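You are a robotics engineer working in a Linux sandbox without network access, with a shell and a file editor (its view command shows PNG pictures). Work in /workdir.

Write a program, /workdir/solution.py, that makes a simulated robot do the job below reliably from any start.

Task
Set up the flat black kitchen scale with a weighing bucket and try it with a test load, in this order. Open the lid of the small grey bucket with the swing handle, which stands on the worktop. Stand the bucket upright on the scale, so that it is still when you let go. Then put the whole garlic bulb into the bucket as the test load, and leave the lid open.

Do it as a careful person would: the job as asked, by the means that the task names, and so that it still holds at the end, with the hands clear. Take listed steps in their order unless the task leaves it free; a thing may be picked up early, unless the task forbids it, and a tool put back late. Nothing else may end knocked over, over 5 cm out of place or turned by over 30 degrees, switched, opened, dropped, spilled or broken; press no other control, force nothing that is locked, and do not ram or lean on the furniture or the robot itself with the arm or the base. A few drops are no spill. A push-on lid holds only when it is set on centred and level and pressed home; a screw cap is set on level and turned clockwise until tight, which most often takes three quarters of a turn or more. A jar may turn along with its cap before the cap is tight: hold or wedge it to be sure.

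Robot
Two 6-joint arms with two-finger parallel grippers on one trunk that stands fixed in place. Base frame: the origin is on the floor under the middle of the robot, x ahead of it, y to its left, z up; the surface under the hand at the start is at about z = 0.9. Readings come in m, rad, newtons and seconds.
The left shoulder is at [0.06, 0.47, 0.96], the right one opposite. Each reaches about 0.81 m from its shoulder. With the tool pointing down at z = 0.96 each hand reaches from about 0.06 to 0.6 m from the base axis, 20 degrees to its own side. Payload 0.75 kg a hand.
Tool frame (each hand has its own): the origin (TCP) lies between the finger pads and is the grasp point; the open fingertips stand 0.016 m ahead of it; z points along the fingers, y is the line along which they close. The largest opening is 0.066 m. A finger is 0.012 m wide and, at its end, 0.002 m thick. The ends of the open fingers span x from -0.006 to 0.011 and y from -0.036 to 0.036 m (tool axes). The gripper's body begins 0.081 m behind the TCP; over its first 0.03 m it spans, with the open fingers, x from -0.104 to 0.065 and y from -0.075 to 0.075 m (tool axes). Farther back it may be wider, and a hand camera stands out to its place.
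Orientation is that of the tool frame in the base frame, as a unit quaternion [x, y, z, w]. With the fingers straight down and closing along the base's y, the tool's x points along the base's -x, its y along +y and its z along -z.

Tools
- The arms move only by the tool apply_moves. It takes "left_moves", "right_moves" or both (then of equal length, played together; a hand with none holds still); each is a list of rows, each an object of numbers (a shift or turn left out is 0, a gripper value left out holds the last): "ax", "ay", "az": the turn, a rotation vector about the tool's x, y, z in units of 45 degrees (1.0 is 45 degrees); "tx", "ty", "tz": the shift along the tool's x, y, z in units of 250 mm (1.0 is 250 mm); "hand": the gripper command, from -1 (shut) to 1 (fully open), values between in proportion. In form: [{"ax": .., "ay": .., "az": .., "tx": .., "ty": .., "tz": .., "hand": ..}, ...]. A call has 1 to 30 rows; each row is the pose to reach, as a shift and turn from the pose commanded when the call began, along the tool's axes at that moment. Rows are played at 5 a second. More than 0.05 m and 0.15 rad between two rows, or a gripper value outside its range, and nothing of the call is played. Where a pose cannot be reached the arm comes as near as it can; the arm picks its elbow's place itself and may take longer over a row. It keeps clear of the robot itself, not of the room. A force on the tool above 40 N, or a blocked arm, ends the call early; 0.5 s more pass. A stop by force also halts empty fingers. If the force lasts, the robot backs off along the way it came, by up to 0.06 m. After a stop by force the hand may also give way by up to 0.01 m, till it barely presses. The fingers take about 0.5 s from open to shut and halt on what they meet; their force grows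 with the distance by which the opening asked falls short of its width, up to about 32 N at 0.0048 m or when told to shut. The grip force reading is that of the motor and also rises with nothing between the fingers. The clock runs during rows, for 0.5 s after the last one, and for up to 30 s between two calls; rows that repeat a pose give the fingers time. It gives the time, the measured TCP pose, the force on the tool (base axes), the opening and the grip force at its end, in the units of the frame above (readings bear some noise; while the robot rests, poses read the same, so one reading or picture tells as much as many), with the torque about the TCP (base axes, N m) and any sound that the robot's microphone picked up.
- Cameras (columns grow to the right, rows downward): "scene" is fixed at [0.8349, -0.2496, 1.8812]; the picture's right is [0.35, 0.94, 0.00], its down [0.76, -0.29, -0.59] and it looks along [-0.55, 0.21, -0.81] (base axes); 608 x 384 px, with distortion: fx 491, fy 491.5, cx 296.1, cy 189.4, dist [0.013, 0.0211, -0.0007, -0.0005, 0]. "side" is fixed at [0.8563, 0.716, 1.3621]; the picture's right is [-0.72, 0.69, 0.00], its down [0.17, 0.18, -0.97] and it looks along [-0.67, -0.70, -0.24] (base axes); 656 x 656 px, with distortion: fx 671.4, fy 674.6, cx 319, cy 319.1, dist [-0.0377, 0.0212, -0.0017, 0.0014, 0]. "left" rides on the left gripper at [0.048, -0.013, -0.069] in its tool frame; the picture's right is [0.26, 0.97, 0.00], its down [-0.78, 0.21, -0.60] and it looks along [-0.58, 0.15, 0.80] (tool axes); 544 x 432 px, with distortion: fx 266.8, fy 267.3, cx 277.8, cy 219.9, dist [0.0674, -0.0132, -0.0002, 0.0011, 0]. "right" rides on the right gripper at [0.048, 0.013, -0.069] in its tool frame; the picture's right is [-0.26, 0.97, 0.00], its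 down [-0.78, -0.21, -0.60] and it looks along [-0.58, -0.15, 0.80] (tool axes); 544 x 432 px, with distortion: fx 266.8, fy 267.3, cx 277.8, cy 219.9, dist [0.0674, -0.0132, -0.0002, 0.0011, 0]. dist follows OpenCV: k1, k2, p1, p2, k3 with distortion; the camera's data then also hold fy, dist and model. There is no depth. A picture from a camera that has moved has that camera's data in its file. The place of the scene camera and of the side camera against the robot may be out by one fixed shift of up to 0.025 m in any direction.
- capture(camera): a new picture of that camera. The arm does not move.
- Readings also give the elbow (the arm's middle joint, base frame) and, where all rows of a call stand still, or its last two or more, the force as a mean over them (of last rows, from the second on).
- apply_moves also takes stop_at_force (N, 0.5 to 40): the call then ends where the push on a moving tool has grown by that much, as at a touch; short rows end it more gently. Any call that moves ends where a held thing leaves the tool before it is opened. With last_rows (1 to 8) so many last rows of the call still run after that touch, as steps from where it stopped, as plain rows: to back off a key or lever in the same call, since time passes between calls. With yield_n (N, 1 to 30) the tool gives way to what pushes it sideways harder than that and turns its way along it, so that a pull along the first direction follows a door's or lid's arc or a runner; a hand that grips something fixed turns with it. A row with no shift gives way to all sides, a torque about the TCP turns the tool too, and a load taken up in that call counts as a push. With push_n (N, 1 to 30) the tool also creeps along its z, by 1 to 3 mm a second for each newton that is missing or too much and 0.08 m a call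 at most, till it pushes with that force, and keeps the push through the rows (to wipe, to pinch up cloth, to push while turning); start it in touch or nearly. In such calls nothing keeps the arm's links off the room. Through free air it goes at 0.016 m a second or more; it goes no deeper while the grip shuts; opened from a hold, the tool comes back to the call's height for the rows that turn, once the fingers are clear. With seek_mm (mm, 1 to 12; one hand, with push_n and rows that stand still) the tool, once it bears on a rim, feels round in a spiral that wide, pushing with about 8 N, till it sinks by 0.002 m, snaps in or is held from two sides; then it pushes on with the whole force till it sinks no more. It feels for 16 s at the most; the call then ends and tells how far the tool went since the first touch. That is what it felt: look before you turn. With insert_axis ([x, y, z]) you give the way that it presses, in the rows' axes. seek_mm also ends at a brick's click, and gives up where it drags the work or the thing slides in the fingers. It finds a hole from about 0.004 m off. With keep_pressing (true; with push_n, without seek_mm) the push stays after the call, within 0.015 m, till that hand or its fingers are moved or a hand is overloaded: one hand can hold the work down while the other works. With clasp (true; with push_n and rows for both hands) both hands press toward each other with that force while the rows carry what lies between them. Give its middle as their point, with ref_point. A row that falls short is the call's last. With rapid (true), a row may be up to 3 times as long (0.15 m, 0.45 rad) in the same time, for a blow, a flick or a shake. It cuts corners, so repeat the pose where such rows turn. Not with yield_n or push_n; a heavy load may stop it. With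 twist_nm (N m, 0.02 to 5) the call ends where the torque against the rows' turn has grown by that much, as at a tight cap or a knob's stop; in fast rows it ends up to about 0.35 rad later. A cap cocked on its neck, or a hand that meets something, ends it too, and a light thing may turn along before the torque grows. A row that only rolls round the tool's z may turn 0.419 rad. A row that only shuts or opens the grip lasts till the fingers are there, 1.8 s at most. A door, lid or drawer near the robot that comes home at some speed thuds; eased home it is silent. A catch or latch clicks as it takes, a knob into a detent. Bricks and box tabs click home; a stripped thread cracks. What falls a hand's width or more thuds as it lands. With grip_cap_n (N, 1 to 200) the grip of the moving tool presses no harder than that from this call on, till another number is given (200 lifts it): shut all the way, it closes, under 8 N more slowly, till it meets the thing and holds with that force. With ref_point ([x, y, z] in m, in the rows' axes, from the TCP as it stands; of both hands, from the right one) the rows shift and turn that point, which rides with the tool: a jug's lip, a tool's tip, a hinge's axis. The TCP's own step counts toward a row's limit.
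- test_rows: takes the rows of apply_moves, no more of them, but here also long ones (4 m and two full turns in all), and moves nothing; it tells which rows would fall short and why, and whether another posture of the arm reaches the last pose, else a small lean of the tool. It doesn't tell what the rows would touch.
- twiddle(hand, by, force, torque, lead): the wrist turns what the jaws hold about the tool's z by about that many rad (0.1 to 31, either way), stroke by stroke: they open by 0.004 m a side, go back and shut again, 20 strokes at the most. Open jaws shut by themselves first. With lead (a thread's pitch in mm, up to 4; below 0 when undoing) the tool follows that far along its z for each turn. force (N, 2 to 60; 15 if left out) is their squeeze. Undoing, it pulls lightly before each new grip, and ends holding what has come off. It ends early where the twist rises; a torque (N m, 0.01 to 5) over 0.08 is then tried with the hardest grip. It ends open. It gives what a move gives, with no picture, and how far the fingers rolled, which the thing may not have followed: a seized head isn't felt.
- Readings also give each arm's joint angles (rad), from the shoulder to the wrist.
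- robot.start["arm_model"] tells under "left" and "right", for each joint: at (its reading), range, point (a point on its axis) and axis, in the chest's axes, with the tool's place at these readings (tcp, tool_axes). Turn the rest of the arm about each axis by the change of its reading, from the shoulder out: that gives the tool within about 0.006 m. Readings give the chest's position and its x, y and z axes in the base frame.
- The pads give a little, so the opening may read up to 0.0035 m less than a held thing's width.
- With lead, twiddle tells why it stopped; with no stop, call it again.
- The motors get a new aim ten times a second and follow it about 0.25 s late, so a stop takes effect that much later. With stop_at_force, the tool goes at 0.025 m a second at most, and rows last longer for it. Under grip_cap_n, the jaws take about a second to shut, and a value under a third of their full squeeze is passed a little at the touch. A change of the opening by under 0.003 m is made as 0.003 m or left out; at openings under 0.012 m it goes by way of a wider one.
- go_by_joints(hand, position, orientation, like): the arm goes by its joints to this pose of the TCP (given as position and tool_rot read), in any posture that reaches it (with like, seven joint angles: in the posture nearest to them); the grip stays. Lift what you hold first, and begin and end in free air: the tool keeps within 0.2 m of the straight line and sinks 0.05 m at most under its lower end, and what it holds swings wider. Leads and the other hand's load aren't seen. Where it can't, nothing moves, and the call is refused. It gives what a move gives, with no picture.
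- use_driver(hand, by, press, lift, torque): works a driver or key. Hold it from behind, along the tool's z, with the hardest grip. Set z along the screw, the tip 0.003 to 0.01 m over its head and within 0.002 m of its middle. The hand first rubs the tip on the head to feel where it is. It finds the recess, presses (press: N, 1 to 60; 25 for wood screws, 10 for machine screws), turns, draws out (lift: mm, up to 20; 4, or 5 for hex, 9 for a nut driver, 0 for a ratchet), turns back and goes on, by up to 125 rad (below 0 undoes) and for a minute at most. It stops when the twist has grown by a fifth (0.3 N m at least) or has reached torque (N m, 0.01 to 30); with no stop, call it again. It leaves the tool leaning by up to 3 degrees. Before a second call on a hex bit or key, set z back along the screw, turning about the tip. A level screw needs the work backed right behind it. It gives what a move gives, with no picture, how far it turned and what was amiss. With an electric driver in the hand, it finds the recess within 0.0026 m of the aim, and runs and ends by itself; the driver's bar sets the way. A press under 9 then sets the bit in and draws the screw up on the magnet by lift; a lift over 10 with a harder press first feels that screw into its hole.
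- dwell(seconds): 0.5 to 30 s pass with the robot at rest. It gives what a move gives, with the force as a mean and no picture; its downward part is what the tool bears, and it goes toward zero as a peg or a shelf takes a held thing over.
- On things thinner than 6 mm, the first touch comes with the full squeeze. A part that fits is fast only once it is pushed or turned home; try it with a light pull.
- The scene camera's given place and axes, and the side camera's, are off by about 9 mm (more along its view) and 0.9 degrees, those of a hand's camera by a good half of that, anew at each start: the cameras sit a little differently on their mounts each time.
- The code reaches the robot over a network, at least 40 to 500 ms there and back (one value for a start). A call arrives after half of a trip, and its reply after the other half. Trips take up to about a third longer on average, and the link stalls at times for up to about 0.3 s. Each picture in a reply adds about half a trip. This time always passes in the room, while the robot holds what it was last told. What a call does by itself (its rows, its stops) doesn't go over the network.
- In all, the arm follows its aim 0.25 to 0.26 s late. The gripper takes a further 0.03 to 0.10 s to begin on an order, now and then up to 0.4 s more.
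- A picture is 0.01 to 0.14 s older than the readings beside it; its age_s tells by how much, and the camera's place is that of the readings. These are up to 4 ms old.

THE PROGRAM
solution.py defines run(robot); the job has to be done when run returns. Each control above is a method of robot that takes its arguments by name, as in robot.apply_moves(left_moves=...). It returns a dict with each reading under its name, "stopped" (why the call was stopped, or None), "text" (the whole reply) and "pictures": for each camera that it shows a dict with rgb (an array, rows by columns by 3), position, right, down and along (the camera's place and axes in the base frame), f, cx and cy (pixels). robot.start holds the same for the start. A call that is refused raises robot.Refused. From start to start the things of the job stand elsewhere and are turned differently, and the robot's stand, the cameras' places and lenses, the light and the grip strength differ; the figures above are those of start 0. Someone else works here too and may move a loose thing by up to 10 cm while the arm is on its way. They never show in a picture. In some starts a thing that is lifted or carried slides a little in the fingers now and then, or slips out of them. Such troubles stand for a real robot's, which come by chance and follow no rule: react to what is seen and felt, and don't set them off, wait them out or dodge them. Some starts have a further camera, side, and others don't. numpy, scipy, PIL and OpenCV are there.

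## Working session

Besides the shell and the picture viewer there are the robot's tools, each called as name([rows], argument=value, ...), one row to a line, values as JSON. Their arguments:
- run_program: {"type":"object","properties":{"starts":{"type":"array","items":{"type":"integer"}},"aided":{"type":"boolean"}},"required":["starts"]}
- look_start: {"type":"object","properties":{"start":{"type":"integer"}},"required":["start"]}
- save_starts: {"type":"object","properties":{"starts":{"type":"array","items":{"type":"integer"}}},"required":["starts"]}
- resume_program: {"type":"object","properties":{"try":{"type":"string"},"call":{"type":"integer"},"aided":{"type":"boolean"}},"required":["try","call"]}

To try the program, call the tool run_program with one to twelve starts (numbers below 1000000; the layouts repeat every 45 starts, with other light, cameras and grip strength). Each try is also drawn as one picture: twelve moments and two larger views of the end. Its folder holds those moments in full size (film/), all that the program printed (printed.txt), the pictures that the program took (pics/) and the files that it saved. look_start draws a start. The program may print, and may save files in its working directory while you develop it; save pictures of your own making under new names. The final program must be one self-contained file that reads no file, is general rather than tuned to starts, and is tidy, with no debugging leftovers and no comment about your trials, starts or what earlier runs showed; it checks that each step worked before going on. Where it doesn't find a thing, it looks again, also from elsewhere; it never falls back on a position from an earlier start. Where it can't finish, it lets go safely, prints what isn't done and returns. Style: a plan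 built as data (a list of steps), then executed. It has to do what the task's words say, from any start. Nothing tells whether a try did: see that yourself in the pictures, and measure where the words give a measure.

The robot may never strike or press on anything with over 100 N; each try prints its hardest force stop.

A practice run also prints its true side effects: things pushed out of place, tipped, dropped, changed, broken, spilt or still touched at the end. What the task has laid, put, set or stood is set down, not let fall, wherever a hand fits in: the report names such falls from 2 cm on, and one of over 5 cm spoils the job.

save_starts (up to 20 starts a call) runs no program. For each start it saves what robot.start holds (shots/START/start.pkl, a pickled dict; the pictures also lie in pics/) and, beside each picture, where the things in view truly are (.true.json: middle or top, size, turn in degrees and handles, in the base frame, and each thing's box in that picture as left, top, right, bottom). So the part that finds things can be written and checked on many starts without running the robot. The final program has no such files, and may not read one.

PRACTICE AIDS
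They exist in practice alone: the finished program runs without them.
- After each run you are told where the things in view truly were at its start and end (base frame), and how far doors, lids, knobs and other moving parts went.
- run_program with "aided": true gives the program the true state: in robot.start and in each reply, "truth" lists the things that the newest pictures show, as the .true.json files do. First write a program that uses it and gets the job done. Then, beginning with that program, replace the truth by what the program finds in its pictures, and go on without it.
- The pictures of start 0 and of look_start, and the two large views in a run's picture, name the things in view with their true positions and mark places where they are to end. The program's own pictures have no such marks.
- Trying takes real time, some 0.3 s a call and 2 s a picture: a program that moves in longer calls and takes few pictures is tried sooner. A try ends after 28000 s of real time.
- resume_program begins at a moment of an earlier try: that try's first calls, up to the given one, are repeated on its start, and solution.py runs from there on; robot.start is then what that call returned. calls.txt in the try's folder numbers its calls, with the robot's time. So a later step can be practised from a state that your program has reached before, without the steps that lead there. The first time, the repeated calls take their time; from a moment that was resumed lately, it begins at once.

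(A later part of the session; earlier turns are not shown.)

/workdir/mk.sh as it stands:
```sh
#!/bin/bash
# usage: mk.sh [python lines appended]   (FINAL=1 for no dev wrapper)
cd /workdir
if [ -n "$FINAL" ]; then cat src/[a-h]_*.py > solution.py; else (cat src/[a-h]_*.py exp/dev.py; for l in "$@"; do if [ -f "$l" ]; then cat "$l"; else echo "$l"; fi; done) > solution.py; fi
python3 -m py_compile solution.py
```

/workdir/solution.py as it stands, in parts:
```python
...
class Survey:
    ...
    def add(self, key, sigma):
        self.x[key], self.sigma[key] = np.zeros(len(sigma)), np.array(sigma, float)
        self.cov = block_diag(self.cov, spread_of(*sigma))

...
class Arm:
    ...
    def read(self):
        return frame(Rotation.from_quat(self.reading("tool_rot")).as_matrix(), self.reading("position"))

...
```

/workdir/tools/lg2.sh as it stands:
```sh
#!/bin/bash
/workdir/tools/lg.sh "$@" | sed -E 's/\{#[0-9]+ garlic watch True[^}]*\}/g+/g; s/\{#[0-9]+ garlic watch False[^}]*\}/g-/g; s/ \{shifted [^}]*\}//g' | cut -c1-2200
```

run_program(starts=[75,76,77,78,79,108,111,116,115,109], aided=true)

```text
start 75: the program ran to its end; ended at 382 s after 162 calls; force stops 0; side effects: none; picture: runs/034_start75/film.png
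truly, at the start (base frame, m): food waste caddy lid middle [0.571, -0.262, 1.065], turned to -0.0 degrees (shut 0.0, open 108.0); food waste caddy middle [0.572, -0.263, 0.979], turned -122.0 degrees; kitchen scale pan top [0.512, -0.045, 0.918], turned -90.0 degrees; garlic bulb middle [0.421, 0.155, 0.926], turned -133.0 degrees; baby corn middle [0.541, -0.461, 0.911], turned -85.0 degrees; baby corn middle [0.554, -0.458, 0.917], turned -84.0 degrees; baby corn middle [0.57, -0.478, 0.925], turned 19.0 degrees; baby corn middle [0.578, -0.494, 0.922], turned 12.0 degrees; green bean middle [0.556, -0.582, 0.929], turned 22.0 degrees; dish brush middle [0.378, -0.7, 0.92], turned -90.0 degrees; baby corn middle [0.567, -0.444, 0.91], turned -62.0 degrees; green bean middle [0.536, -0.607, 0.908], turned 88.0 degrees; green bean middle [0.547, -0.613, 0.908], turned -92.0 degrees; baby corn middle [0.587, -0.46, 0.915], turned 115.0 degrees; green bean middle [0.579, -0.599, 0.933], turned 24.0 degrees; green bean middle [0.594, -0.563, 0.929], turned 7.0 degrees
truly, at the end (base frame, m): food waste caddy lid middle [0.581, -0.113, 1.144], turned to 108.0 degrees (shut 0.0, open 108.0); food waste caddy middle [0.512, -0.044, 0.997], turned -135.0 degrees; garlic bulb middle [0.474, -0.06, 0.94], turned 53.0 degrees; baby corn middle [0.541, -0.461, 0.911], turned -85.0 degrees; baby corn middle [0.554, -0.458, 0.917], turned -84.0 degrees; baby corn middle [0.57, -0.478, 0.925], turned 19.0 degrees; baby corn middle [0.578, -0.494, 0.922], turned 12.0 degrees; green bean middle [0.556, -0.582, 0.929], turned 22.0 degrees; dish brush middle [0.378, -0.7, 0.92], turned -90.0 degrees; baby corn middle [0.567, -0.444, 0.91], turned -62.0 degrees; green bean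 middle [0.536, -0.607, 0.908], turned 88.0 degrees; green bean middle [0.547, -0.613, 0.908], turned -92.0 degrees; baby corn middle [0.587, -0.46, 0.915], turned 115.0 degrees; green bean middle [0.579, -0.599, 0.933], turned 24.0 degrees; green bean middle [0.594, -0.563, 0.929], turned 7.0 degrees; baby corn middle [0.594, -0.447, 0.911], turned -64.0 degrees
truly, parts that move: food waste caddy lid turns from 0 (shut) to 108 (open) degrees: -0 at the start, -0 to 108 on the way, 108 at the end; food waste caddy handle turns from -94 (shut) to 94 (open) degrees: -94 at the start, -94 to 94 on the way, 94 at the end; kitchen scale tare button slides from 0 (shut) to 2 (open) mm: -0 at the start, -0 to -0 on the way, -0 at the end; kettle switch turns from 0 (shut) to 14 (open) degrees: 0 at the start, 0 to 0 on the way, 0 at the end; kettle lid turns from 0 (shut) to 82 (open) degrees: -0 at the start, -0 to -0 on the way, -0 at the end; tap spout turns from 0 (shut) to 60 (open) degrees: 0 at the start, 0 to 0 on the way, 0 at the end
END calls 162 pics 56 clock 381 cpu 68

start 76: the program ran to its end; ended at 467 s after 217 calls; force stops 0; side effects: none; picture: runs/034_start76/film.png
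truly, at the start (base frame, m): food waste caddy lid middle [0.55, -0.168, 1.065], turned to -0.0 degrees (shut 0.0, open 108.0); food waste caddy middle [0.55, -0.167, 0.979], turned -7.0 degrees; kitchen scale pan top [0.662, 0.105, 0.918], turned -90.0 degrees; garlic bulb middle [0.452, 0.264, 0.926], turned -4.0 degrees; dish brush middle [0.528, -0.55, 0.92], turned -90.0 degrees
truly, at the end (base frame, m): food waste caddy lid middle [0.69, 0.202, 1.144], turned to 108.0 degrees (shut 0.0, open 108.0); food waste caddy middle [0.665, 0.107, 0.997], turned -15.0 degrees; kitchen scale pan top [0.662, 0.106, 0.918], turned -90.0 degrees; garlic bulb middle [0.654, 0.094, 0.938], turned -64.0 degrees; dish brush middle [0.528, -0.55, 0.92], turned -90.0 degrees
truly, parts that move: food waste caddy lid turns from 0 (shut) to 108 (open) degrees: -0 at the start, -0 to 108 on the way, 108 at the end; food waste caddy handle turns from -94 (shut) to 94 (open) degrees: -94 at the start, -94 to 94 on the way, 94 at the end; kitchen scale tare button slides from 0 (shut) to 2 (open) mm: -0 at the start, -0 to -0 on the way, -0 at the end; top kitchen unit drawer slides from 0 (shut) to 643 (open) mm: 0 at the start, 0 to 0 on the way, 0 at the end; kettle switch turns from 0 (shut) to 14 (open) degrees: 0 at the start, 0 to 0 on the way, 0 at the end; kettle lid turns from 0 (shut) to 82 (open) degrees: -0 at the start, -0 to -0 on the way, -0 at the end
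END calls 217 pics 72 clock 467 cpu 102

start 77: the program ran to its end; ended at 376 s after 181 calls; force stops 0; side effects: none; picture: runs/034_start77/film.png
truly, at the start (base frame, m): food waste caddy lid middle [0.376, -0.115, 1.065], turned to -0.0 degrees (shut 0.0, open 108.0); food waste caddy middle [0.377, -0.116, 0.979], turned -143.0 degrees; kitchen scale pan top [0.512, 0.155, 0.918], turned -90.0 degrees; garlic bulb middle [0.33, 0.284, 0.926], turned 127.0 degrees; dish brush middle [0.378, -0.5, 0.92], turned -90.0 degrees; food waste caddy handle middle [0.422, -0.176, 1.025], turned to -94.0 degrees (shut -94.0, open 94.0); green bean middle [0.536, -0.407, 0.908], turned 88.0 degrees; green bean middle [0.561, -0.423, 0.924], turned -152.0 degrees; green bean middle [0.556, -0.382, 0.929], turned 22.0 degrees; green bean middle [0.547, -0.413, 0.908], turned -92.0 degrees; green bean middle [0.573, -0.451, 0.92], turned 18.0 degrees; green bean middle [0.573, -0.443, 0.921], turned 16.0 degrees; green bean middle [0.579, -0.399, 0.933], turned 24.0 degrees; green bean middle [0.58, -0.432, 0.93], turned -139.0 degrees; green bean middle [0.565, -0.407, 0.915], turned 126.0 degrees; green bean middle [0.581, -0.433, 0.922], turned 12.0 degrees
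truly, at the end (base frame, m): food waste caddy lid middle [0.594, 0.199, 1.144], turned to 108.0 degrees (shut 0.0, open 108.0); food waste caddy middle [0.509, 0.151, 0.997], turned -60.0 degrees; kitchen scale pan top [0.512, 0.155, 0.918], turned -90.0 degrees; garlic bulb middle [0.498, 0.146, 0.948], turned 120.0 degrees; dish brush middle [0.378, -0.5, 0.92], turned -90.0 degrees; green bean middle [0.536, -0.407, 0.908], turned 88.0 degrees; green bean middle [0.561, -0.423, 0.924], turned -152.0 degrees; green bean middle [0.556, -0.382, 0.929], turned 22.0 degrees; green bean middle [0.547, -0.413, 0.908], turned -92.0 degrees; green bean middle [0.573, -0.451, 0.92], turned 18.0 degrees; green bean middle [0.573, -0.443, 0.921], turned 16.0 degrees; green bean middle [0.579, -0.399, 0.933], turned 24.0 degrees; green bean middle [0.58, -0.432, 0.93], turned -139.0 degrees; green bean middle [0.565, -0.407, 0.915], turned 126.0 degrees; green bean middle [0.56, -0.404, 0.908], turned 97.0 degrees; green bean middle [0.581, -0.433, 0.922], turned 12.0 degrees
truly, parts that move: food waste caddy lid turns from 0 (shut) to 108 (open) degrees: -0 at the start, -0 to 108 on the way, 108 at the end; food waste caddy handle turns from -94 (shut) to 94 (open) degrees: -94 at the start, -94 to 94 on the way, 94 at the end; kitchen scale tare button slides from 0 (shut) to 2 (open) mm: -0 at the start, -0 to -0 on the way, -0 at the end; kettle lid turns from 0 (shut) to 82 (open) degrees: -0 at the start, -0 to -0 on the way, -0 at the end; tap spout turns from 0 (shut) to 60 (open) degrees: 0 at the start, 0 to 0 on the way, 0 at the end; top kitchen unit drawer slides from 0 (shut) to 643 (open) mm: 0 at the start, 0 to 0 on the way, 0 at the end; kettle switch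 turns from 0 (shut) to 14 (open) degrees: 0 at the start, 0 to 0 on the way, 0 at the end
END calls 181 pics 58 clock 376 cpu 77

start 78: the program ran to its end; ended at 381 s after 169 calls; force stops 0; side effects: none; picture: runs/034_start78/film.png
truly, at the start (base frame, m): food waste caddy lid middle [0.483, -0.009, 1.065], turned to -0.0 degrees (shut 0.0, open 108.0); food waste caddy middle [0.484, -0.009, 0.979], turned -110.0 degrees; kitchen scale pan top [0.562, 0.205, 0.918], turned -90.0 degrees; garlic bulb middle [0.405, 0.349, 0.926], turned 167.0 degrees; dish brush middle [0.428, -0.45, 0.92], turned -90.0 degrees; green bean middle [0.586, -0.357, 0.908], turned 88.0 degrees; green bean middle [0.611, -0.373, 0.924], turned -152.0 degrees; green bean middle [0.623, -0.401, 0.92], turned 18.0 degrees; tea towel middle [0.426, -0.75, 0.903], its own corners [[0.312, -0.917, 0.901], [0.317, -0.915, 0.903], [0.316, -0.908, 0.904], [0.316, -0.904, 0.906]], 27% lying open; green bean middle [0.597, -0.363, 0.908], turned -92.0 degrees; green bean middle [0.623, -0.393, 0.921], turned 16.0 degrees; green bean middle [0.606, -0.332, 0.929], turned 22.0 degrees; green bean middle [0.622, -0.425, 0.908], turned 175.0 degrees; green bean middle [0.63, -0.382, 0.93], turned -139.0 degrees; green bean middle [0.631, -0.383, 0.922], turned 12.0 degrees; green bean middle [0.61, -0.354, 0.908], turned 97.0 degrees
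truly, at the end (base frame, m): food waste caddy lid middle [0.563, 0.303, 1.144], turned to 108.0 degrees (shut 0.0, open 108.0); food waste caddy middle [0.564, 0.206, 0.997], turned 0.0 degrees; kitchen scale pan top [0.562, 0.205, 0.918], turned -90.0 degrees; garlic bulb middle [0.581, 0.206, 0.94], turned 28.0 degrees; dish brush middle [0.428, -0.45, 0.92], turned -90.0 degrees; green bean middle [0.586, -0.357, 0.908], turned 88.0 degrees; green bean middle [0.611, -0.373, 0.924], turned -152.0 degrees; tea towel middle [0.426, -0.75, 0.903], its own corners [[0.312, -0.917, 0.901], [0.317, -0.915, 0.903], [0.316, -0.908, 0.904], [0.316, -0.904, 0.906]], 27% lying open; green bean middle [0.623, -0.401, 0.92], turned 18.0 degrees; green bean middle [0.597, -0.363, 0.908], turned -92.0 degrees; green bean middle [0.623, -0.393, 0.921], turned 16.0 degrees; green bean middle [0.606, -0.332, 0.929], turned 22.0 degrees; green bean middle [0.622, -0.425, 0.908], turned 175.0 degrees; green bean middle [0.63, -0.382, 0.93], turned -139.0 degrees; green bean middle [0.631, -0.383, 0.922], turned 12.0 degrees; green bean middle [0.61, -0.354, 0.908], turned 97.0 degrees
truly, parts that move: food waste caddy lid turns from 0 (shut) to 108 (open) degrees: -0 at the start, -0 to 108 on the way, 108 at the end; food waste caddy handle turns from -94 (shut) to 94 (open) degrees: -94 at the start, -94 to 94 on the way, 94 at the end; kitchen scale tare button slides from 0 (shut) to 2 (open) mm: -0 at the start, -0 to -0 on the way, -0 at the end; kettle switch turns from 0 (shut) to 14 (open) degrees: 0 at the start, 0 to 0 on the way, 0 at the end; tap spout turns from 0 (shut) to 60 (open) degrees: 0 at the start, 0 to 0 on the way, 0 at the end; top kitchen unit drawer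 slides from 0 (shut) to 643 (open) mm: 0 at the start, 0 to 0 on the way, 0 at the end; kettle lid turns from 0 (shut) to 82 (open) degrees: -0 at the start, -0 to -0 on the way, -0 at the end
END calls 169 pics 58 clock 380 cpu 71

start 79: the program ran to its end; ended at 376 s after 175 calls; force stops 0; side effects: none; picture: runs/034_start79/film.png
truly, at the start (base frame, m): food waste caddy lid middle [0.615, -0.225, 1.065], turned to -0.0 degrees (shut 0.0, open 108.0); food waste caddy middle [0.615, -0.224, 0.979], turned -5.0 degrees; kitchen scale pan top [0.512, -0.045, 0.918], turned -90.0 degrees; garlic bulb middle [0.418, 0.118, 0.926], turned -15.0 degrees; baby corn middle [0.541, -0.461, 0.911], turned -85.0 degrees; baby corn middle [0.554, -0.458, 0.917], turned -84.0 degrees; baby corn middle [0.57, -0.478, 0.925], turned 19.0 degrees; baby corn middle [0.578, -0.494, 0.922], turned 12.0 degrees; green bean middle [0.556, -0.582, 0.929], turned 22.0 degrees; dish brush middle [0.378, -0.7, 0.92], turned -90.0 degrees; baby corn middle [0.567, -0.444, 0.91], turned -62.0 degrees; green bean middle [0.536, -0.607, 0.908], turned 88.0 degrees; baby corn middle [0.587, -0.46, 0.915], turned 115.0 degrees; green bean middle [0.547, -0.613, 0.908], turned -92.0 degrees; green bean middle [0.579, -0.599, 0.933], turned 24.0 degrees; green bean middle [0.594, -0.563, 0.929], turned 7.0 degrees
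truly, at the end (base frame, m): food waste caddy lid middle [0.418, -0.069, 1.144], turned to 108.0 degrees (shut 0.0, open 108.0); food waste caddy middle [0.512, -0.044, 0.997], turned 105.0 degrees; kitchen scale pan top [0.512, -0.045, 0.918], turned -90.0 degrees; garlic bulb middle [0.509, -0.015, 0.942], turned -72.0 degrees; baby corn middle [0.541, -0.461, 0.911], turned -85.0 degrees; baby corn middle [0.554, -0.458, 0.917], turned -84.0 degrees; baby corn middle [0.57, -0.478, 0.925], turned 19.0 degrees; baby corn middle [0.578, -0.494, 0.922], turned 12.0 degrees; green bean middle [0.556, -0.582, 0.929], turned 22.0 degrees; dish brush middle [0.378, -0.7, 0.92], turned -90.0 degrees; baby corn middle [0.567, -0.444, 0.91], turned -62.0 degrees; green bean middle [0.536, -0.607, 0.908], turned 88.0 degrees; green bean middle [0.547, -0.613, 0.908], turned -92.0 degrees; baby corn middle [0.587, -0.46, 0.915], turned 115.0 degrees; green bean middle [0.579, -0.599, 0.933], turned 24.0 degrees; green bean middle [0.594, -0.563, 0.929], turned 7.0 degrees
truly, parts that move: food waste caddy lid turns from 0 (shut) to 108 (open) degrees: -0 at the start, -0 to 108 on the way, 108 at the end; food waste caddy handle turns from -94 (shut) to 94 (open) degrees: -94 at the start, -94 to 94 on the way, 94 at the end; kitchen scale tare button slides from 0 (shut) to 2 (open) mm: -0 at the start, -0 to -0 on the way, -0 at the end; kettle switch turns from 0 (shut) to 14 (open) degrees: 0 at the start, 0 to 0 on the way, 0 at the end; top kitchen unit drawer slides from 0 (shut) to 643 (open) mm: 0 at the start, 0 to 0 on the way, 0 at the end; tap spout turns from 0 (shut) to 60 (open) degrees: 0 at the start, 0 to 0 on the way, 0 at the end; kettle lid turns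 from 0 (shut) to 82 (open) degrees: -0 at the start, -0 to -0 on the way, -0 at the end
END calls 175 pics 59 clock 376 cpu 70

start 108: the program ran to its end; ended at 391 s after 192 calls; force stops 0; side effects: none; picture: runs/034_start108/film.png
truly, at the start (base frame, m): food waste caddy lid middle [0.484, -0.143, 1.065], turned to -0.0 degrees (shut 0.0, open 108.0); food waste caddy middle [0.484, -0.144, 0.979], turned -163.0 degrees; kitchen scale pan top [0.612, 0.055, 0.918], turned -90.0 degrees; garlic bulb middle [0.596, 0.273, 0.926], turned -102.0 degrees; dish brush middle [0.478, -0.6, 0.92], turned -90.0 degrees; food waste caddy handle middle [0.506, -0.216, 1.025], turned to -94.0 degrees (shut -94.0, open 94.0); green bean middle [0.636, -0.507, 0.908], turned 88.0 degrees; green bean middle [0.656, -0.482, 0.929], turned 22.0 degrees; green bean middle [0.647, -0.513, 0.908], turned -92.0 degrees; green bean middle [0.661, -0.523, 0.924], turned -152.0 degrees; baby corn middle [0.641, -0.361, 0.911], turned -85.0 degrees; baby corn middle [0.67, -0.378, 0.925], turned 19.0 degrees; green bean middle [0.679, -0.499, 0.933], turned 24.0 degrees; green bean middle [0.66, -0.504, 0.908], turned 97.0 degrees; green bean middle [0.665, -0.507, 0.915], turned 126.0 degrees; baby corn middle [0.654, -0.358, 0.917], turned -84.0 degrees
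truly, at the end (base frame, m): food waste caddy lid middle [0.635, 0.15, 1.144], turned to 108.0 degrees (shut 0.0, open 108.0); food waste caddy middle [0.61, 0.055, 0.997], turned -15.0 degrees; kitchen scale pan top [0.612, 0.055, 0.918], turned -90.0 degrees; garlic bulb middle [0.598, 0.07, 0.943], turned 35.0 degrees; dish brush middle [0.478, -0.6, 0.92], turned -90.0 degrees; green bean middle [0.636, -0.507, 0.908], turned 88.0 degrees; green bean middle [0.656, -0.482, 0.929], turned 22.0 degrees; green bean middle [0.647, -0.513, 0.908], turned -92.0 degrees; green bean middle [0.661, -0.523, 0.924], turned -152.0 degrees; baby corn middle [0.641, -0.361, 0.911], turned -85.0 degrees; baby corn middle [0.67, -0.378, 0.925], turned 19.0 degrees; green bean middle [0.679, -0.499, 0.933], turned 24.0 degrees; green bean middle [0.66, -0.504, 0.908], turned 97.0 degrees; green bean middle [0.665, -0.507, 0.915], turned 126.0 degrees; baby corn middle [0.654, -0.358, 0.917], turned -84.0 degrees; baby corn middle [0.678, -0.394, 0.922], turned 12.0 degrees
truly, parts that move: food waste caddy lid turns from 0 (shut) to 108 (open) degrees: -0 at the start, -0 to 108 on the way, 108 at the end; food waste caddy handle turns from -94 (shut) to 94 (open) degrees: -94 at the start, -94 to 94 on the way, 94 at the end; kitchen scale tare button slides from 0 (shut) to 2 (open) mm: -0 at the start, -0 to -0 on the way, -0 at the end; tap spout turns from 0 (shut) to 60 (open) degrees: 0 at the start, 0 to 0 on the way, 0 at the end; tap lever turns from 0 (shut) to 40 (open) degrees: 0 at the start, 0 to 0 on the way, 0 at the end; top kitchen unit drawer slides from 0 (shut) to 643 (open) mm: 0 at the start, 0 to 0 on the way, 0 at the end; kettle switch turns from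 0 (shut) to 14 (open) degrees: 0 at the start, 0 to 0 on the way, 0 at the end; kettle lid turns from 0 (shut) to 82 (open) degrees: -0 at the start, -0 to -0 on the way, -0 at the end
END calls 192 pics 60 clock 391 cpu 77

start 111: the program ran to its end; ended at 348 s after 171 calls; force stops 0; side effects: none; picture: runs/034_start111/film.png
truly, at the start (base frame, m): food waste caddy lid middle [0.513, -0.205, 1.065], turned to -0.0 degrees (shut 0.0, open 108.0); food waste caddy middle [0.513, -0.204, 0.979], turned 7.0 degrees; kitchen scale pan top [0.562, 0.005, 0.918], turned -90.0 degrees; garlic bulb middle [0.393, 0.249, 0.926], turned -6.0 degrees; dish brush middle [0.428, -0.65, 0.92], turned -90.0 degrees; baby corn middle [0.591, -0.411, 0.911], turned -85.0 degrees; green bean middle [0.606, -0.532, 0.929], turned 22.0 degrees; green bean middle [0.586, -0.557, 0.908], turned 88.0 degrees; baby corn middle [0.62, -0.428, 0.925], turned 19.0 degrees; baby corn middle [0.604, -0.408, 0.917], turned -84.0 degrees; green bean middle [0.597, -0.563, 0.908], turned -92.0 degrees; baby corn middle [0.628, -0.444, 0.922], turned 12.0 degrees; green bean middle [0.611, -0.573, 0.924], turned -152.0 degrees; green bean middle [0.629, -0.549, 0.933], turned 24.0 degrees; baby corn middle [0.617, -0.394, 0.91], turned -62.0 degrees; green bean middle [0.61, -0.554, 0.908], turned 97.0 degrees
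truly, at the end (base frame, m): food waste caddy lid middle [0.632, -0.063, 1.144], turned to 108.0 degrees (shut 0.0, open 108.0); food waste caddy middle [0.562, 0.006, 0.997], turned -135.0 degrees; kitchen scale pan top [0.562, 0.005, 0.918], turned -90.0 degrees; garlic bulb middle [0.532, -0.004, 0.939], turned -131.0 degrees; dish brush middle [0.428, -0.65, 0.92], turned -90.0 degrees; baby corn middle [0.591, -0.411, 0.911], turned -85.0 degrees; green bean middle [0.606, -0.532, 0.929], turned 22.0 degrees; green bean middle [0.586, -0.557, 0.908], turned 88.0 degrees; baby corn middle [0.62, -0.428, 0.925], turned 19.0 degrees; baby corn middle [0.604, -0.408, 0.917], turned -84.0 degrees; green bean middle [0.597, -0.563, 0.908], turned -92.0 degrees; baby corn middle [0.628, -0.444, 0.922], turned 12.0 degrees; green bean middle [0.611, -0.573, 0.924], turned -152.0 degrees; green bean middle [0.629, -0.549, 0.933], turned 24.0 degrees; baby corn middle [0.617, -0.394, 0.91], turned -62.0 degrees; green bean middle [0.61, -0.554, 0.908], turned 97.0 degrees
truly, parts that move: food waste caddy lid turns from 0 (shut) to 108 (open) degrees: -0 at the start, -0 to 108 on the way, 108 at the end; food waste caddy handle turns from -94 (shut) to 94 (open) degrees: -94 at the start, -94 to 94 on the way, 94 at the end; kitchen scale tare button slides from 0 (shut) to 2 (open) mm: -0 at the start, -0 to -0 on the way, -0 at the end; kettle switch turns from 0 (shut) to 14 (open) degrees: 0 at the start, 0 to 0 on the way, 0 at the end; kettle lid turns from 0 (shut) to 82 (open) degrees: -0 at the start, -0 to -0 on the way, -0 at the end
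END calls 171 pics 58 clock 348 cpu 69

start 116: the program ran to its end; ended at 329 s after 166 calls; force stops 0; side effects: none; picture: runs/034_start116/film.png
truly, at the start (base frame, m): food waste caddy lid middle [0.507, -0.173, 1.065], turned to -0.0 degrees (shut 0.0, open 108.0); food waste caddy middle [0.508, -0.174, 0.979], turned -121.0 degrees; kitchen scale pan top [0.662, 0.105, 0.918], turned -90.0 degrees; garlic bulb middle [0.55, 0.283, 0.926], turned 88.0 degrees; dish brush middle [0.528, -0.55, 0.92], turned -90.0 degrees; food waste caddy handle middle [0.572, -0.212, 1.025], turned to -94.0 degrees (shut -94.0, open 94.0)
truly, at the end (base frame, m): food waste caddy lid middle [0.689, 0.202, 1.144], turned to 108.0 degrees (shut 0.0, open 108.0); food waste caddy middle [0.665, 0.108, 0.997], turned -15.0 degrees; kitchen scale pan top [0.662, 0.105, 0.918], turned -90.0 degrees; garlic bulb middle [0.681, 0.093, 0.948], turned 17.0 degrees; dish brush middle [0.528, -0.55, 0.92], turned -90.0 degrees
truly, parts that move: food waste caddy lid turns from 0 (shut) to 108 (open) degrees: -0 at the start, -0 to 108 on the way, 108 at the end; food waste caddy handle turns from -94 (shut) to 94 (open) degrees: -94 at the start, -94 to 94 on the way, 94 at the end; kitchen scale tare button slides from 0 (shut) to 2 (open) mm: -0 at the start, -0 to -0 on the way, -0 at the end; top kitchen unit drawer slides from 0 (shut) to 643 (open) mm: 0 at the start, 0 to 0 on the way, 0 at the end; kettle switch turns from 0 (shut) to 14 (open) degrees: 0 at the start, 0 to 0 on the way, 0 at the end; kettle lid turns from 0 (shut) to 82 (open) degrees: -0 at the start, -0 to -0 on the way, -0 at the end; second kitchen unit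 drawer slides from 0 (shut) to 643 (open) mm: 0 at the start, 0 to 0 on the way, 0 at the end
END calls 166 pics 57 clock 329 cpu 73

start 115: the program ran to its end; ended at 359 s after 181 calls; force stops 0; side effects: none; picture: runs/034_start115/film.png
truly, at the start (base frame, m): food waste caddy lid middle [0.52, 0.013, 1.065], turned to -0.0 degrees (shut 0.0, open 108.0); food waste caddy middle [0.52, 0.014, 0.979], turned -15.0 degrees; kitchen scale pan top [0.512, 0.205, 0.918], turned -90.0 degrees; garlic bulb middle [0.376, 0.346, 0.926], turned -40.0 degrees; dish brush middle [0.378, -0.45, 0.92], turned -90.0 degrees; green bean middle [0.536, -0.357, 0.908], turned 88.0 degrees; green bean middle [0.561, -0.373, 0.924], turned -152.0 degrees; green bean middle [0.573, -0.401, 0.92], turned 18.0 degrees; green bean middle [0.573, -0.393, 0.921], turned 16.0 degrees; green bean middle [0.547, -0.363, 0.908], turned -92.0 degrees; green bean middle [0.556, -0.332, 0.929], turned 22.0 degrees; green bean middle [0.58, -0.382, 0.93], turned -139.0 degrees; green bean middle [0.572, -0.425, 0.908], turned 175.0 degrees; green bean middle [0.581, -0.383, 0.922], turned 12.0 degrees; green bean middle [0.579, -0.349, 0.933], turned 24.0 degrees; green bean middle [0.565, -0.357, 0.915], turned 126.0 degrees
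truly, at the end (base frame, m): food waste caddy lid middle [0.516, 0.302, 1.144], turned to 108.0 degrees (shut 0.0, open 108.0); food waste caddy middle [0.515, 0.204, 0.997], turned -1.0 degrees; kitchen scale pan top [0.512, 0.205, 0.918], turned -90.0 degrees; garlic bulb middle [0.501, 0.223, 0.953], turned 169.0 degrees; dish brush middle [0.378, -0.45, 0.92], turned -90.0 degrees; green bean middle [0.536, -0.357, 0.908], turned 88.0 degrees; green bean middle [0.561, -0.373, 0.924], turned -152.0 degrees; green bean middle [0.573, -0.401, 0.92], turned 18.0 degrees; green bean middle [0.573, -0.393, 0.921], turned 16.0 degrees; green bean middle [0.547, -0.363, 0.908], turned -92.0 degrees; green bean middle [0.556, -0.332, 0.929], turned 22.0 degrees; green bean middle [0.58, -0.382, 0.93], turned -139.0 degrees; green bean middle [0.572, -0.425, 0.908], turned 175.0 degrees; green bean middle [0.581, -0.383, 0.922], turned 12.0 degrees; green bean middle [0.579, -0.349, 0.933], turned 24.0 degrees; green bean middle [0.565, -0.357, 0.915], turned 126.0 degrees
truly, parts that move: food waste caddy lid turns from 0 (shut) to 108 (open) degrees: -0 at the start, -0 to 108 on the way, 108 at the end; food waste caddy handle turns from -94 (shut) to 94 (open) degrees: -94 at the start, -94 to 94 on the way, 94 at the end; kitchen scale tare button slides from 0 (shut) to 2 (open) mm: -0 at the start, -0 to -0 on the way, -0 at the end; kettle switch turns from 0 (shut) to 14 (open) degrees: 0 at the start, 0 to 0 on the way, 0 at the end; kettle lid turns from 0 (shut) to 82 (open) degrees: -0 at the start, -0 to -0 on the way, -0 at the end; top kitchen unit drawer slides from 0 (shut) to 643 (open) mm: 0 at the start, 0 to 0 on the way, 0 at the end
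END calls 181 pics 61 clock 359 cpu 82

start 109: the program ran to its end; ended at 528 s after 241 calls; force stops 0; side effects: none; picture: runs/034_start109/film.png
truly, at the start (base frame, m): food waste caddy lid middle [0.53, -0.053, 1.065], turned to -0.0 degrees (shut 0.0, open 108.0); food waste caddy middle [0.53, -0.052, 0.979], turned 20.0 degrees; kitchen scale pan top [0.512, 0.155, 0.918], turned -90.0 degrees; garlic bulb middle [0.459, 0.418, 0.926], turned 93.0 degrees; dish brush middle [0.378, -0.5, 0.92], turned -90.0 degrees; green bean middle [0.536, -0.407, 0.908], turned 88.0 degrees; green bean middle [0.561, -0.423, 0.924], turned -152.0 degrees; green bean middle [0.556, -0.382, 0.929], turned 22.0 degrees; green bean middle [0.547, -0.413, 0.908], turned -92.0 degrees; green bean middle [0.573, -0.451, 0.92], turned 18.0 degrees; green bean middle [0.573, -0.443, 0.921], turned 16.0 degrees; green bean middle [0.579, -0.399, 0.933], turned 24.0 degrees; green bean middle [0.58, -0.432, 0.93], turned -139.0 degrees; green bean middle [0.565, -0.407, 0.915], turned 126.0 degrees; green bean middle [0.581, -0.433, 0.922], turned 12.0 degrees; green bean middle [0.56, -0.404, 0.908], turned 97.0 degrees
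truly, at the end (base frame, m): food waste caddy lid middle [0.513, 0.254, 1.144], turned to 108.0 degrees (shut 0.0, open 108.0); food waste caddy middle [0.514, 0.156, 0.997], turned 0.0 degrees; kitchen scale pan top [0.512, 0.156, 0.918], turned -90.0 degrees; garlic bulb middle [0.524, 0.152, 0.948], turned 68.0 degrees; dish brush middle [0.378, -0.5, 0.92], turned -90.0 degrees; green bean middle [0.536, -0.407, 0.908], turned 88.0 degrees; green bean middle [0.561, -0.423, 0.924], turned -152.0 degrees; green bean middle [0.556, -0.382, 0.929], turned 22.0 degrees; green bean middle [0.547, -0.413, 0.908], turned -92.0 degrees; green bean middle [0.573, -0.451, 0.92], turned 18.0 degrees; green bean middle [0.573, -0.443, 0.921], turned 16.0 degrees; green bean middle [0.579, -0.399, 0.933], turned 24.0 degrees; green bean middle [0.58, -0.432, 0.93], turned -139.0 degrees; green bean middle [0.565, -0.407, 0.915], turned 126.0 degrees; green bean middle [0.581, -0.433, 0.922], turned 12.0 degrees; green bean middle [0.56, -0.404, 0.908], turned 97.0 degrees
truly, parts that move: food waste caddy lid turns from 0 (shut) to 108 (open) degrees: -0 at the start, -0 to 108 on the way, 108 at the end; food waste caddy handle turns from -94 (shut) to 94 (open) degrees: -94 at the start, -94 to 94 on the way, 94 at the end; kitchen scale tare button slides from 0 (shut) to 2 (open) mm: -0 at the start, -0 to -0 on the way, -0 at the end; kettle switch turns from 0 (shut) to 14 (open) degrees: 0 at the start, 0 to 0 on the way, 0 at the end; kettle lid turns from 0 (shut) to 82 (open) degrees: -0 at the start, -0 to -0 on the way, -0 at the end; top kitchen unit drawer slides from 0 (shut) to 643 (open) mm: 0 at the start, 0 to 0 on the way, 0 at the end
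END calls 241 pics 83 clock 528 cpu 119
```

```bash
cd /workdir && tools/lg2.sh runs/034_*
```

```text
== 034_start108; FIND#2 F22; DRAG1#41 r+#13(.17) F17; SWING#59 r+#16(.32) F16; PRY#70 r+#9(.33) F14; LIFT#87 r+#10(.32) F20; DRAG2#100 l-#28(-1.08) F24; DRAG2#119; CARRY#119 l-#12(-.01) F26; GARLIC#157 F25; CHECK#184 {#186 peek 0.98} F24
== 034_start109; FIND#2 F27; SWING#41 r+#79(.32) F17; PRY#53 r+#7(.30) F27; LIFT#72 r+#3(.24) F25; DRAG2#84 r+#20(.03) F21; CARRY#97 l+#8(.26) <#110 .74/215 dz-36 z3/2 w11.5> <#117 .73/220 dz-9 z3/4 w11.5> F26 TILT 1 {the lid has slid in the fingers}; FIND#121 F23; CARRY#126 l+#8(.26) {#142 STOP row 5 (left hand): the held thing left the tool; the commanded pose is now the measured one} F27 ERR 21mm -4° {the lid has slipped from the fingers}; FIND#144 F18; CARRY#150 l+#8(.27) <#166 .73/263 dz-22 z14/15 w11.5> F25 {the lid has slid in the fingers}; FIND#178 F15; CARRY#183 l+#8(.27) F25; GARLIC#218 F23; CHECK#234 {#236 peek 0.70} F25
== 034_start111; FIND#2 F28; SWING#40 r+#79(.32) F15; PRY#53 r+#9(.33) F19; LIFT#70 r+#11(.35) F27; DRAG2#82 r-#54(-.97) F18; CARRY#102 r-#13(.04) F26; GARLIC#141 F31; CHECK#163 {#166 peek 0.69} F20
== 034_start115; FIND#2 F24 ERR 9mm 0°; DRAG1#39 l+#56(.32) F20 ERR 11mm 2°; DRAG1#52 l+#50(.36) F26 ERR 11mm 1°; SWING#65 r+#79(.32) F21 ERR 10mm 1°; PRY#79 r+#9(.33) F15 ERR 9mm 2°; LIFT#98 r+#9(.32) F22 ERR 10mm 1°; CARRY#111 l+#8(.27) F28 ERR 12mm 1°; GARLIC#152 F25 ERR 12mm 1°; CHECK#173 {#175 peek 0.83} F20 ERR 13mm 1°
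== 034_start116; FIND#2 F22; SWING#40 r+#16(.32) F18; PRY#54 r+#8(.33) F14; LIFT#72 r+#12(.32) F24 ERR 10mm 0°; DRAG2#85 r-#45(-1.35) F16; DRAG2#102; CARRY#102 l+#12(-.13) F26; GARLIC#137 F31; CHECK#158 {#160 peek 0.71} F28
== 034_start75; FIND#2 F24; SWING#40 r+#16(.32) F15; PRY#52 r+#8(.33) F16; LIFT#68 r+#10(.34) F23; DRAG2#80 r+#50(.03) F21; CARRY#95 r+#11(.24) F23; GARLIC#131 F27; CHECK#152 {#156 peek 0.50} F18
== 034_start76; FIND#2 F22; SWING#40 r+#79(.32) F19; PRY#54 r+#9(.33) F19; LIFT#71 r+#9(.32) F26; DRAG2#83 r+#49(-.98) F19; DRAG2#96; CARRY#96 l-#12(-.11) <#112 .68/320 dz-39 z1/0 w0.2> F22 {the lid has slipped from the fingers}; FIND#114 F16; CARRY#121 l-#12(-.11) <#138 .20/340 .61/246 dz-38 z11/0 w14.4> {#139 STOP row 1 (left hand): the held thing left the tool; the commanded pose is now the measured one} F30 ERR 16mm 2° LID 108 true 103.3 {the lid has slipped from the fingers}; FIND#141 F24; CARRY#149 l-#12(-.11) F28; GARLIC#186 F30; CHECK#208 {#211 peek 0.77} F27
== 034_start77; FIND#2 F21; SWING#39 r-#29(.29) F14; PRY#57 l+#9(.33) F16; LIFT#74 r+#16(.25) F22; DRAG2#88 l-#34(-.15) F18; CARRY#107 l-#12(.18) F26; GARLIC#148 F18; CHECK#174 {#176 peek 0.63} F24
== 034_start78; FIND#2 F25 ERR 10mm -1°; SWING#40 r+#16(.32) F23 ERR 9mm 0°; PRY#52 l+#9(.33) F20 ERR 9mm 0°; LIFT#69 r-#19(.20) F24 ERR 10mm 0°; DRAG2#87 l-#28(.08) F24 ERR 9mm 0°; CARRY#107 l+#8(.27) F27 ERR 11mm 0°; GARLIC#144 F26 ERR 11mm 0°; CHECK#162 {#164 peek 1.01} F16
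== 034_start79; FIND#2 F28; SWING#41 r+#79(.32) F16; PRY#54 r+#9(.33) F20; LIFT#73 r+#5(.26) F23; DRAG2#85 r-#20(-.23) F16; CARRY#105 r+#8(.25) F25; GARLIC#144 F27; CHECK#166 {#169 peek 0.90} F21
```

View /workdir/runs/034_start76/film.png

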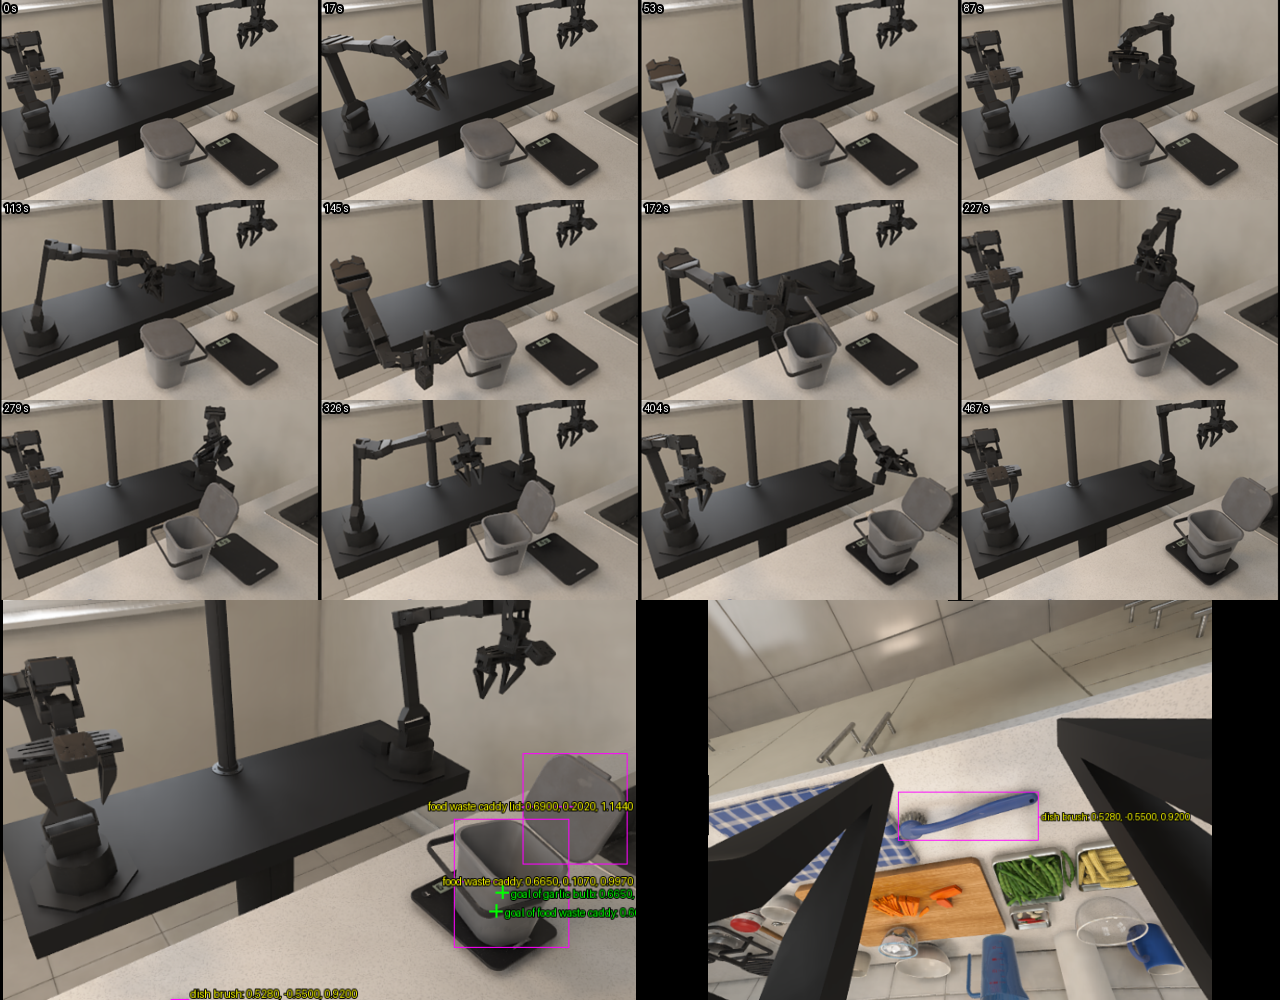

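```bash
cd /workdir && sed -n '/^stand the bucket/,/^put the/p' runs/034_start76/log.txt | cut -c1-170; cat runs/034_start76/printed.txt | tail -5
```

```text
stand the bucket on the scale
   #96 clock 206
   way left- merit -0.11 spare 0.07 #12
   #101 watch bucket left OK 0.69/313/2 0.69/314/2 moved 1.5
   #107 watch scale right OK 0.88/27/0 0.89/25/0 moved 1.0
   #112 hold 0.68/320 dz -39 rot 3 z 1 w 0.2 true 0 tilt 0
   #112 est 0.562 -0.083 0.900 tab -101 lid 108 handle -94 | TRUE 0.560 -0.086 0.900 tab -102 tilt 0 lid 107.1 handle 94.0 cpu 4 pics 42
  the lid has slipped from the fingers
find the things
   #114 clock 248
   #121 watch bucket right OK 0.42/279/0 0.64/373/1 0.41/274/0 0.64/373/1 moved 0.4
   #121 est 0.563 -0.084 0.900 tab -101 lid 108 handle -94 | TRUE 0.560 -0.086 0.900 tab -102 tilt 0 lid 108.0 handle 94.0 cpu 9 pics 45
stand the bucket on the scale
   #121 clock 265
   way left- merit -0.11 spare 0.07 #12
   #126 watch bucket left OK 0.69/309/1 0.69/309/1 moved 1.1
   #132 watch scale right OK 0.81/66/1 0.83/65/1 moved 0.9
   #138 hold 0.20/340 0.61/246 dz -38 rot 3 z 11 w 14.4 true 0 tilt 0
   #139 STOP row 1 (left hand): the held thing left the tool; the commanded pose is now the measured one
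   #139 est 0.557 -0.081 0.900 tab -102 lid 108 handle -94 | TRUE 0.541 -0.079 0.900 tab -104 tilt 0 lid 103.3 handle 94.0 cpu 4 pics 50
  the lid has slipped from the fingers
find the things
   #141 clock 307
   #149 watch bucket right OK 0.51/269/1 0.66/373/2 0.56/270/1 0.66/373/2 moved 1.1
   #149 est 0.544 -0.078 0.901 tab -103 lid 108 handle -94 | TRUE 0.540 -0.081 0.900 tab -104 tilt 0 lid 108.0 handle 94.0 cpu 8 pics 53
stand the bucket on the scale
   #149 clock 326
   way left- merit -0.11 spare 0.07 #12
   #154 watch bucket left OK 0.68/310/2 0.69/308/0 moved 1.5
   #161 watch scale right OK 0.87/50/0 0.88/50/0 moved 0.3
   #166 hold 0.58/322 dz -0 rot 2 z 34 w 11.5 true 33 tilt 1
   #168 hold 0.57/307 dz 0 rot 0 z 41 w 11.5 true 40 tilt 0
   #170 hold 0.66/318 dz -0 rot 0 z 44 w 11.5 true 43 tilt 1
   #173 hold 0.68/261 dz 1 rot 0 z 40 w 11.5 true 40 tilt 0
   #175 hold 0.68/224 dz -2 rot 0 z 42 w 11.5 true 41 tilt 0
   #177 hold 0.75/206 dz -1 rot 0 z 42 w 11.5 true 42 tilt 0
   #178 watch scale right OK 0.79/75/5 0.86/75/0 moved 2.1
   #180 hold 0.72/211 dz -2 rot 0 z 29 w 11.5 true 31 tilt 0
   #186 watch bucket right OK 0.73/213/0 0.73/213/0 moved 3.1
   #186 est 0.669 0.111 0.917 tab -104 lid 108 handle -94 | TRUE 0.665 0.108 0.918 tab -105 tilt 0 lid 108.0 handle 94.0 cpu 9 pics 65
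put the garlic into the bucket
END calls 217 pics 72 clock 467 cpu 102
```

```bash
cd /workdir && FINAL=1 ./mk.sh && awk 'length>120{print FILENAME":"FNR": "length}' src/*.py; python3 -m pyflakes solution.py 2>&1 | head; python3 - <<'E'
import ast,re,collections
s=open('/workdir/solution.py').read();t=ast.parse(s)
names=set()
for n in ast.walk(t):
    if isinstance(n,(ast.FunctionDef,ast.ClassDef)): names.add(n.name)
    if isinstance(n,ast.Name) and isinstance(n.ctx,ast.Store): names.add(n.id)
    if isinstance(n,ast.Attribute) and isinstance(n.ctx,ast.Store): names.add(n.attr)
    if isinstance(n,ast.alias): names.add(n.asname or n.name)
    if isinstance(n,ast.arg): names.add(n.arg)
loads=collections.Counter()
for n in ast.walk(t):
    if isinstance(n,ast.Name) and isinstance(n.ctx,ast.Load): loads[n.id]+=1
    if isinstance(n,ast.Attribute) and isinstance(n.ctx,ast.Load): loads[n.attr]+=1
print('unused',[n for n in names if not loads[n]])
top={n.name for n in t.body if isinstance(n,(ast.FunctionDef,ast.ClassDef))}|{x.id for n in t.body if isinstance(n,ast.Assign) for x in ast.walk(n) if isinstance(x,ast.Name) and isinstance(x.ctx,ast.Store)}
for f in ast.walk(t):
    if isinstance(f,ast.FunctionDef):
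        loc={x.id for x in ast.walk(f) if isinstance(x,ast.Name) and isinstance(x.ctx,ast.Store)}|{a.arg for a in f.args.args}
        ld={x.id for x in ast.walk(f) if isinstance(x,ast.Name) and isinstance(x.ctx,ast.Load)}
        if loc&top: print('shadow',f.name,loc&top)
        if loc-ld-{'_','self'}: print('local unused',f.name,loc-ld-{'_','self'})
E
grep -n -B1 -A1 '^# ------' solution.py | grep -c .; python3 - <<'E'
import re
s=open('/workdir/solution.py').read()
for m in re.finditer(r'(\n+)# -{20,} (.*)(\n+)',s): print(len(m[1]),len(m[3]),m[2])
print(len(re.findall(r'\n{4,}',s)))
E
```

```text
src/a_geom.py:137: 123
src/e_rig.py:21: 124
src/g_moves.py:74: 121
src/h_job.py:63: 121
python3.13: No module named pyflakes
unused ['__init__', '_']
shadow wrap {'angle'}
shadow about {'i', 'axis', 'angle'}
shadow standing {'z', 'y'}
shadow inverse {'z', 'y'}
shadow shrunk {'k'}
shadow rate {'k'}
shadow sweep {'z'}
shadow warm_spots {'share', 'around'}
shadow find_mount {'z'}
shadow ring {'k', 'z', 'r'}
shadow block {'z', 'y'}
shadow lid_frame {'angle'}
shadow handle_frame {'angle'}
shadow bucket_shape {'z'}
shadow line {'k'}
shadow handle_pinches {'z', 'angle'}
shadow bulb_drops {'z'}
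shadow peeks {'z'}
shadow choose {'i'}
shadow drag_costs {'y'}
shadow run {'step'}
shadow pixels {'r', 'y'}
shadow cell {'i'}
shadow edges_across {'reach', 'line'}
shadow edge_maps {'i'}
shadow hides {'rate'}
shadow outline {'k', 'run', 'share'}
shadow warmth {'share'}
shadow linearise {'i', 'about'}
shadow gap {'z', 'y'}
shadow support {'z'}
shadow overviews {'y'}
shadow pale_patch {'around'}
shadow pan_places {'i'}
shadow hover {'k'}
47
2 2 geometry
3 2 the arms' build
3 2 fitting outlines to pictures
3 2 the fingers in their camera
3 2 the things
2 2 one estimate from all pictures
2 2 room for the arms
3 2 moving and looking
3 2 finding and following the things
3 2 the ways to do each move
3 2 choosing how
3 2 the job
0
```

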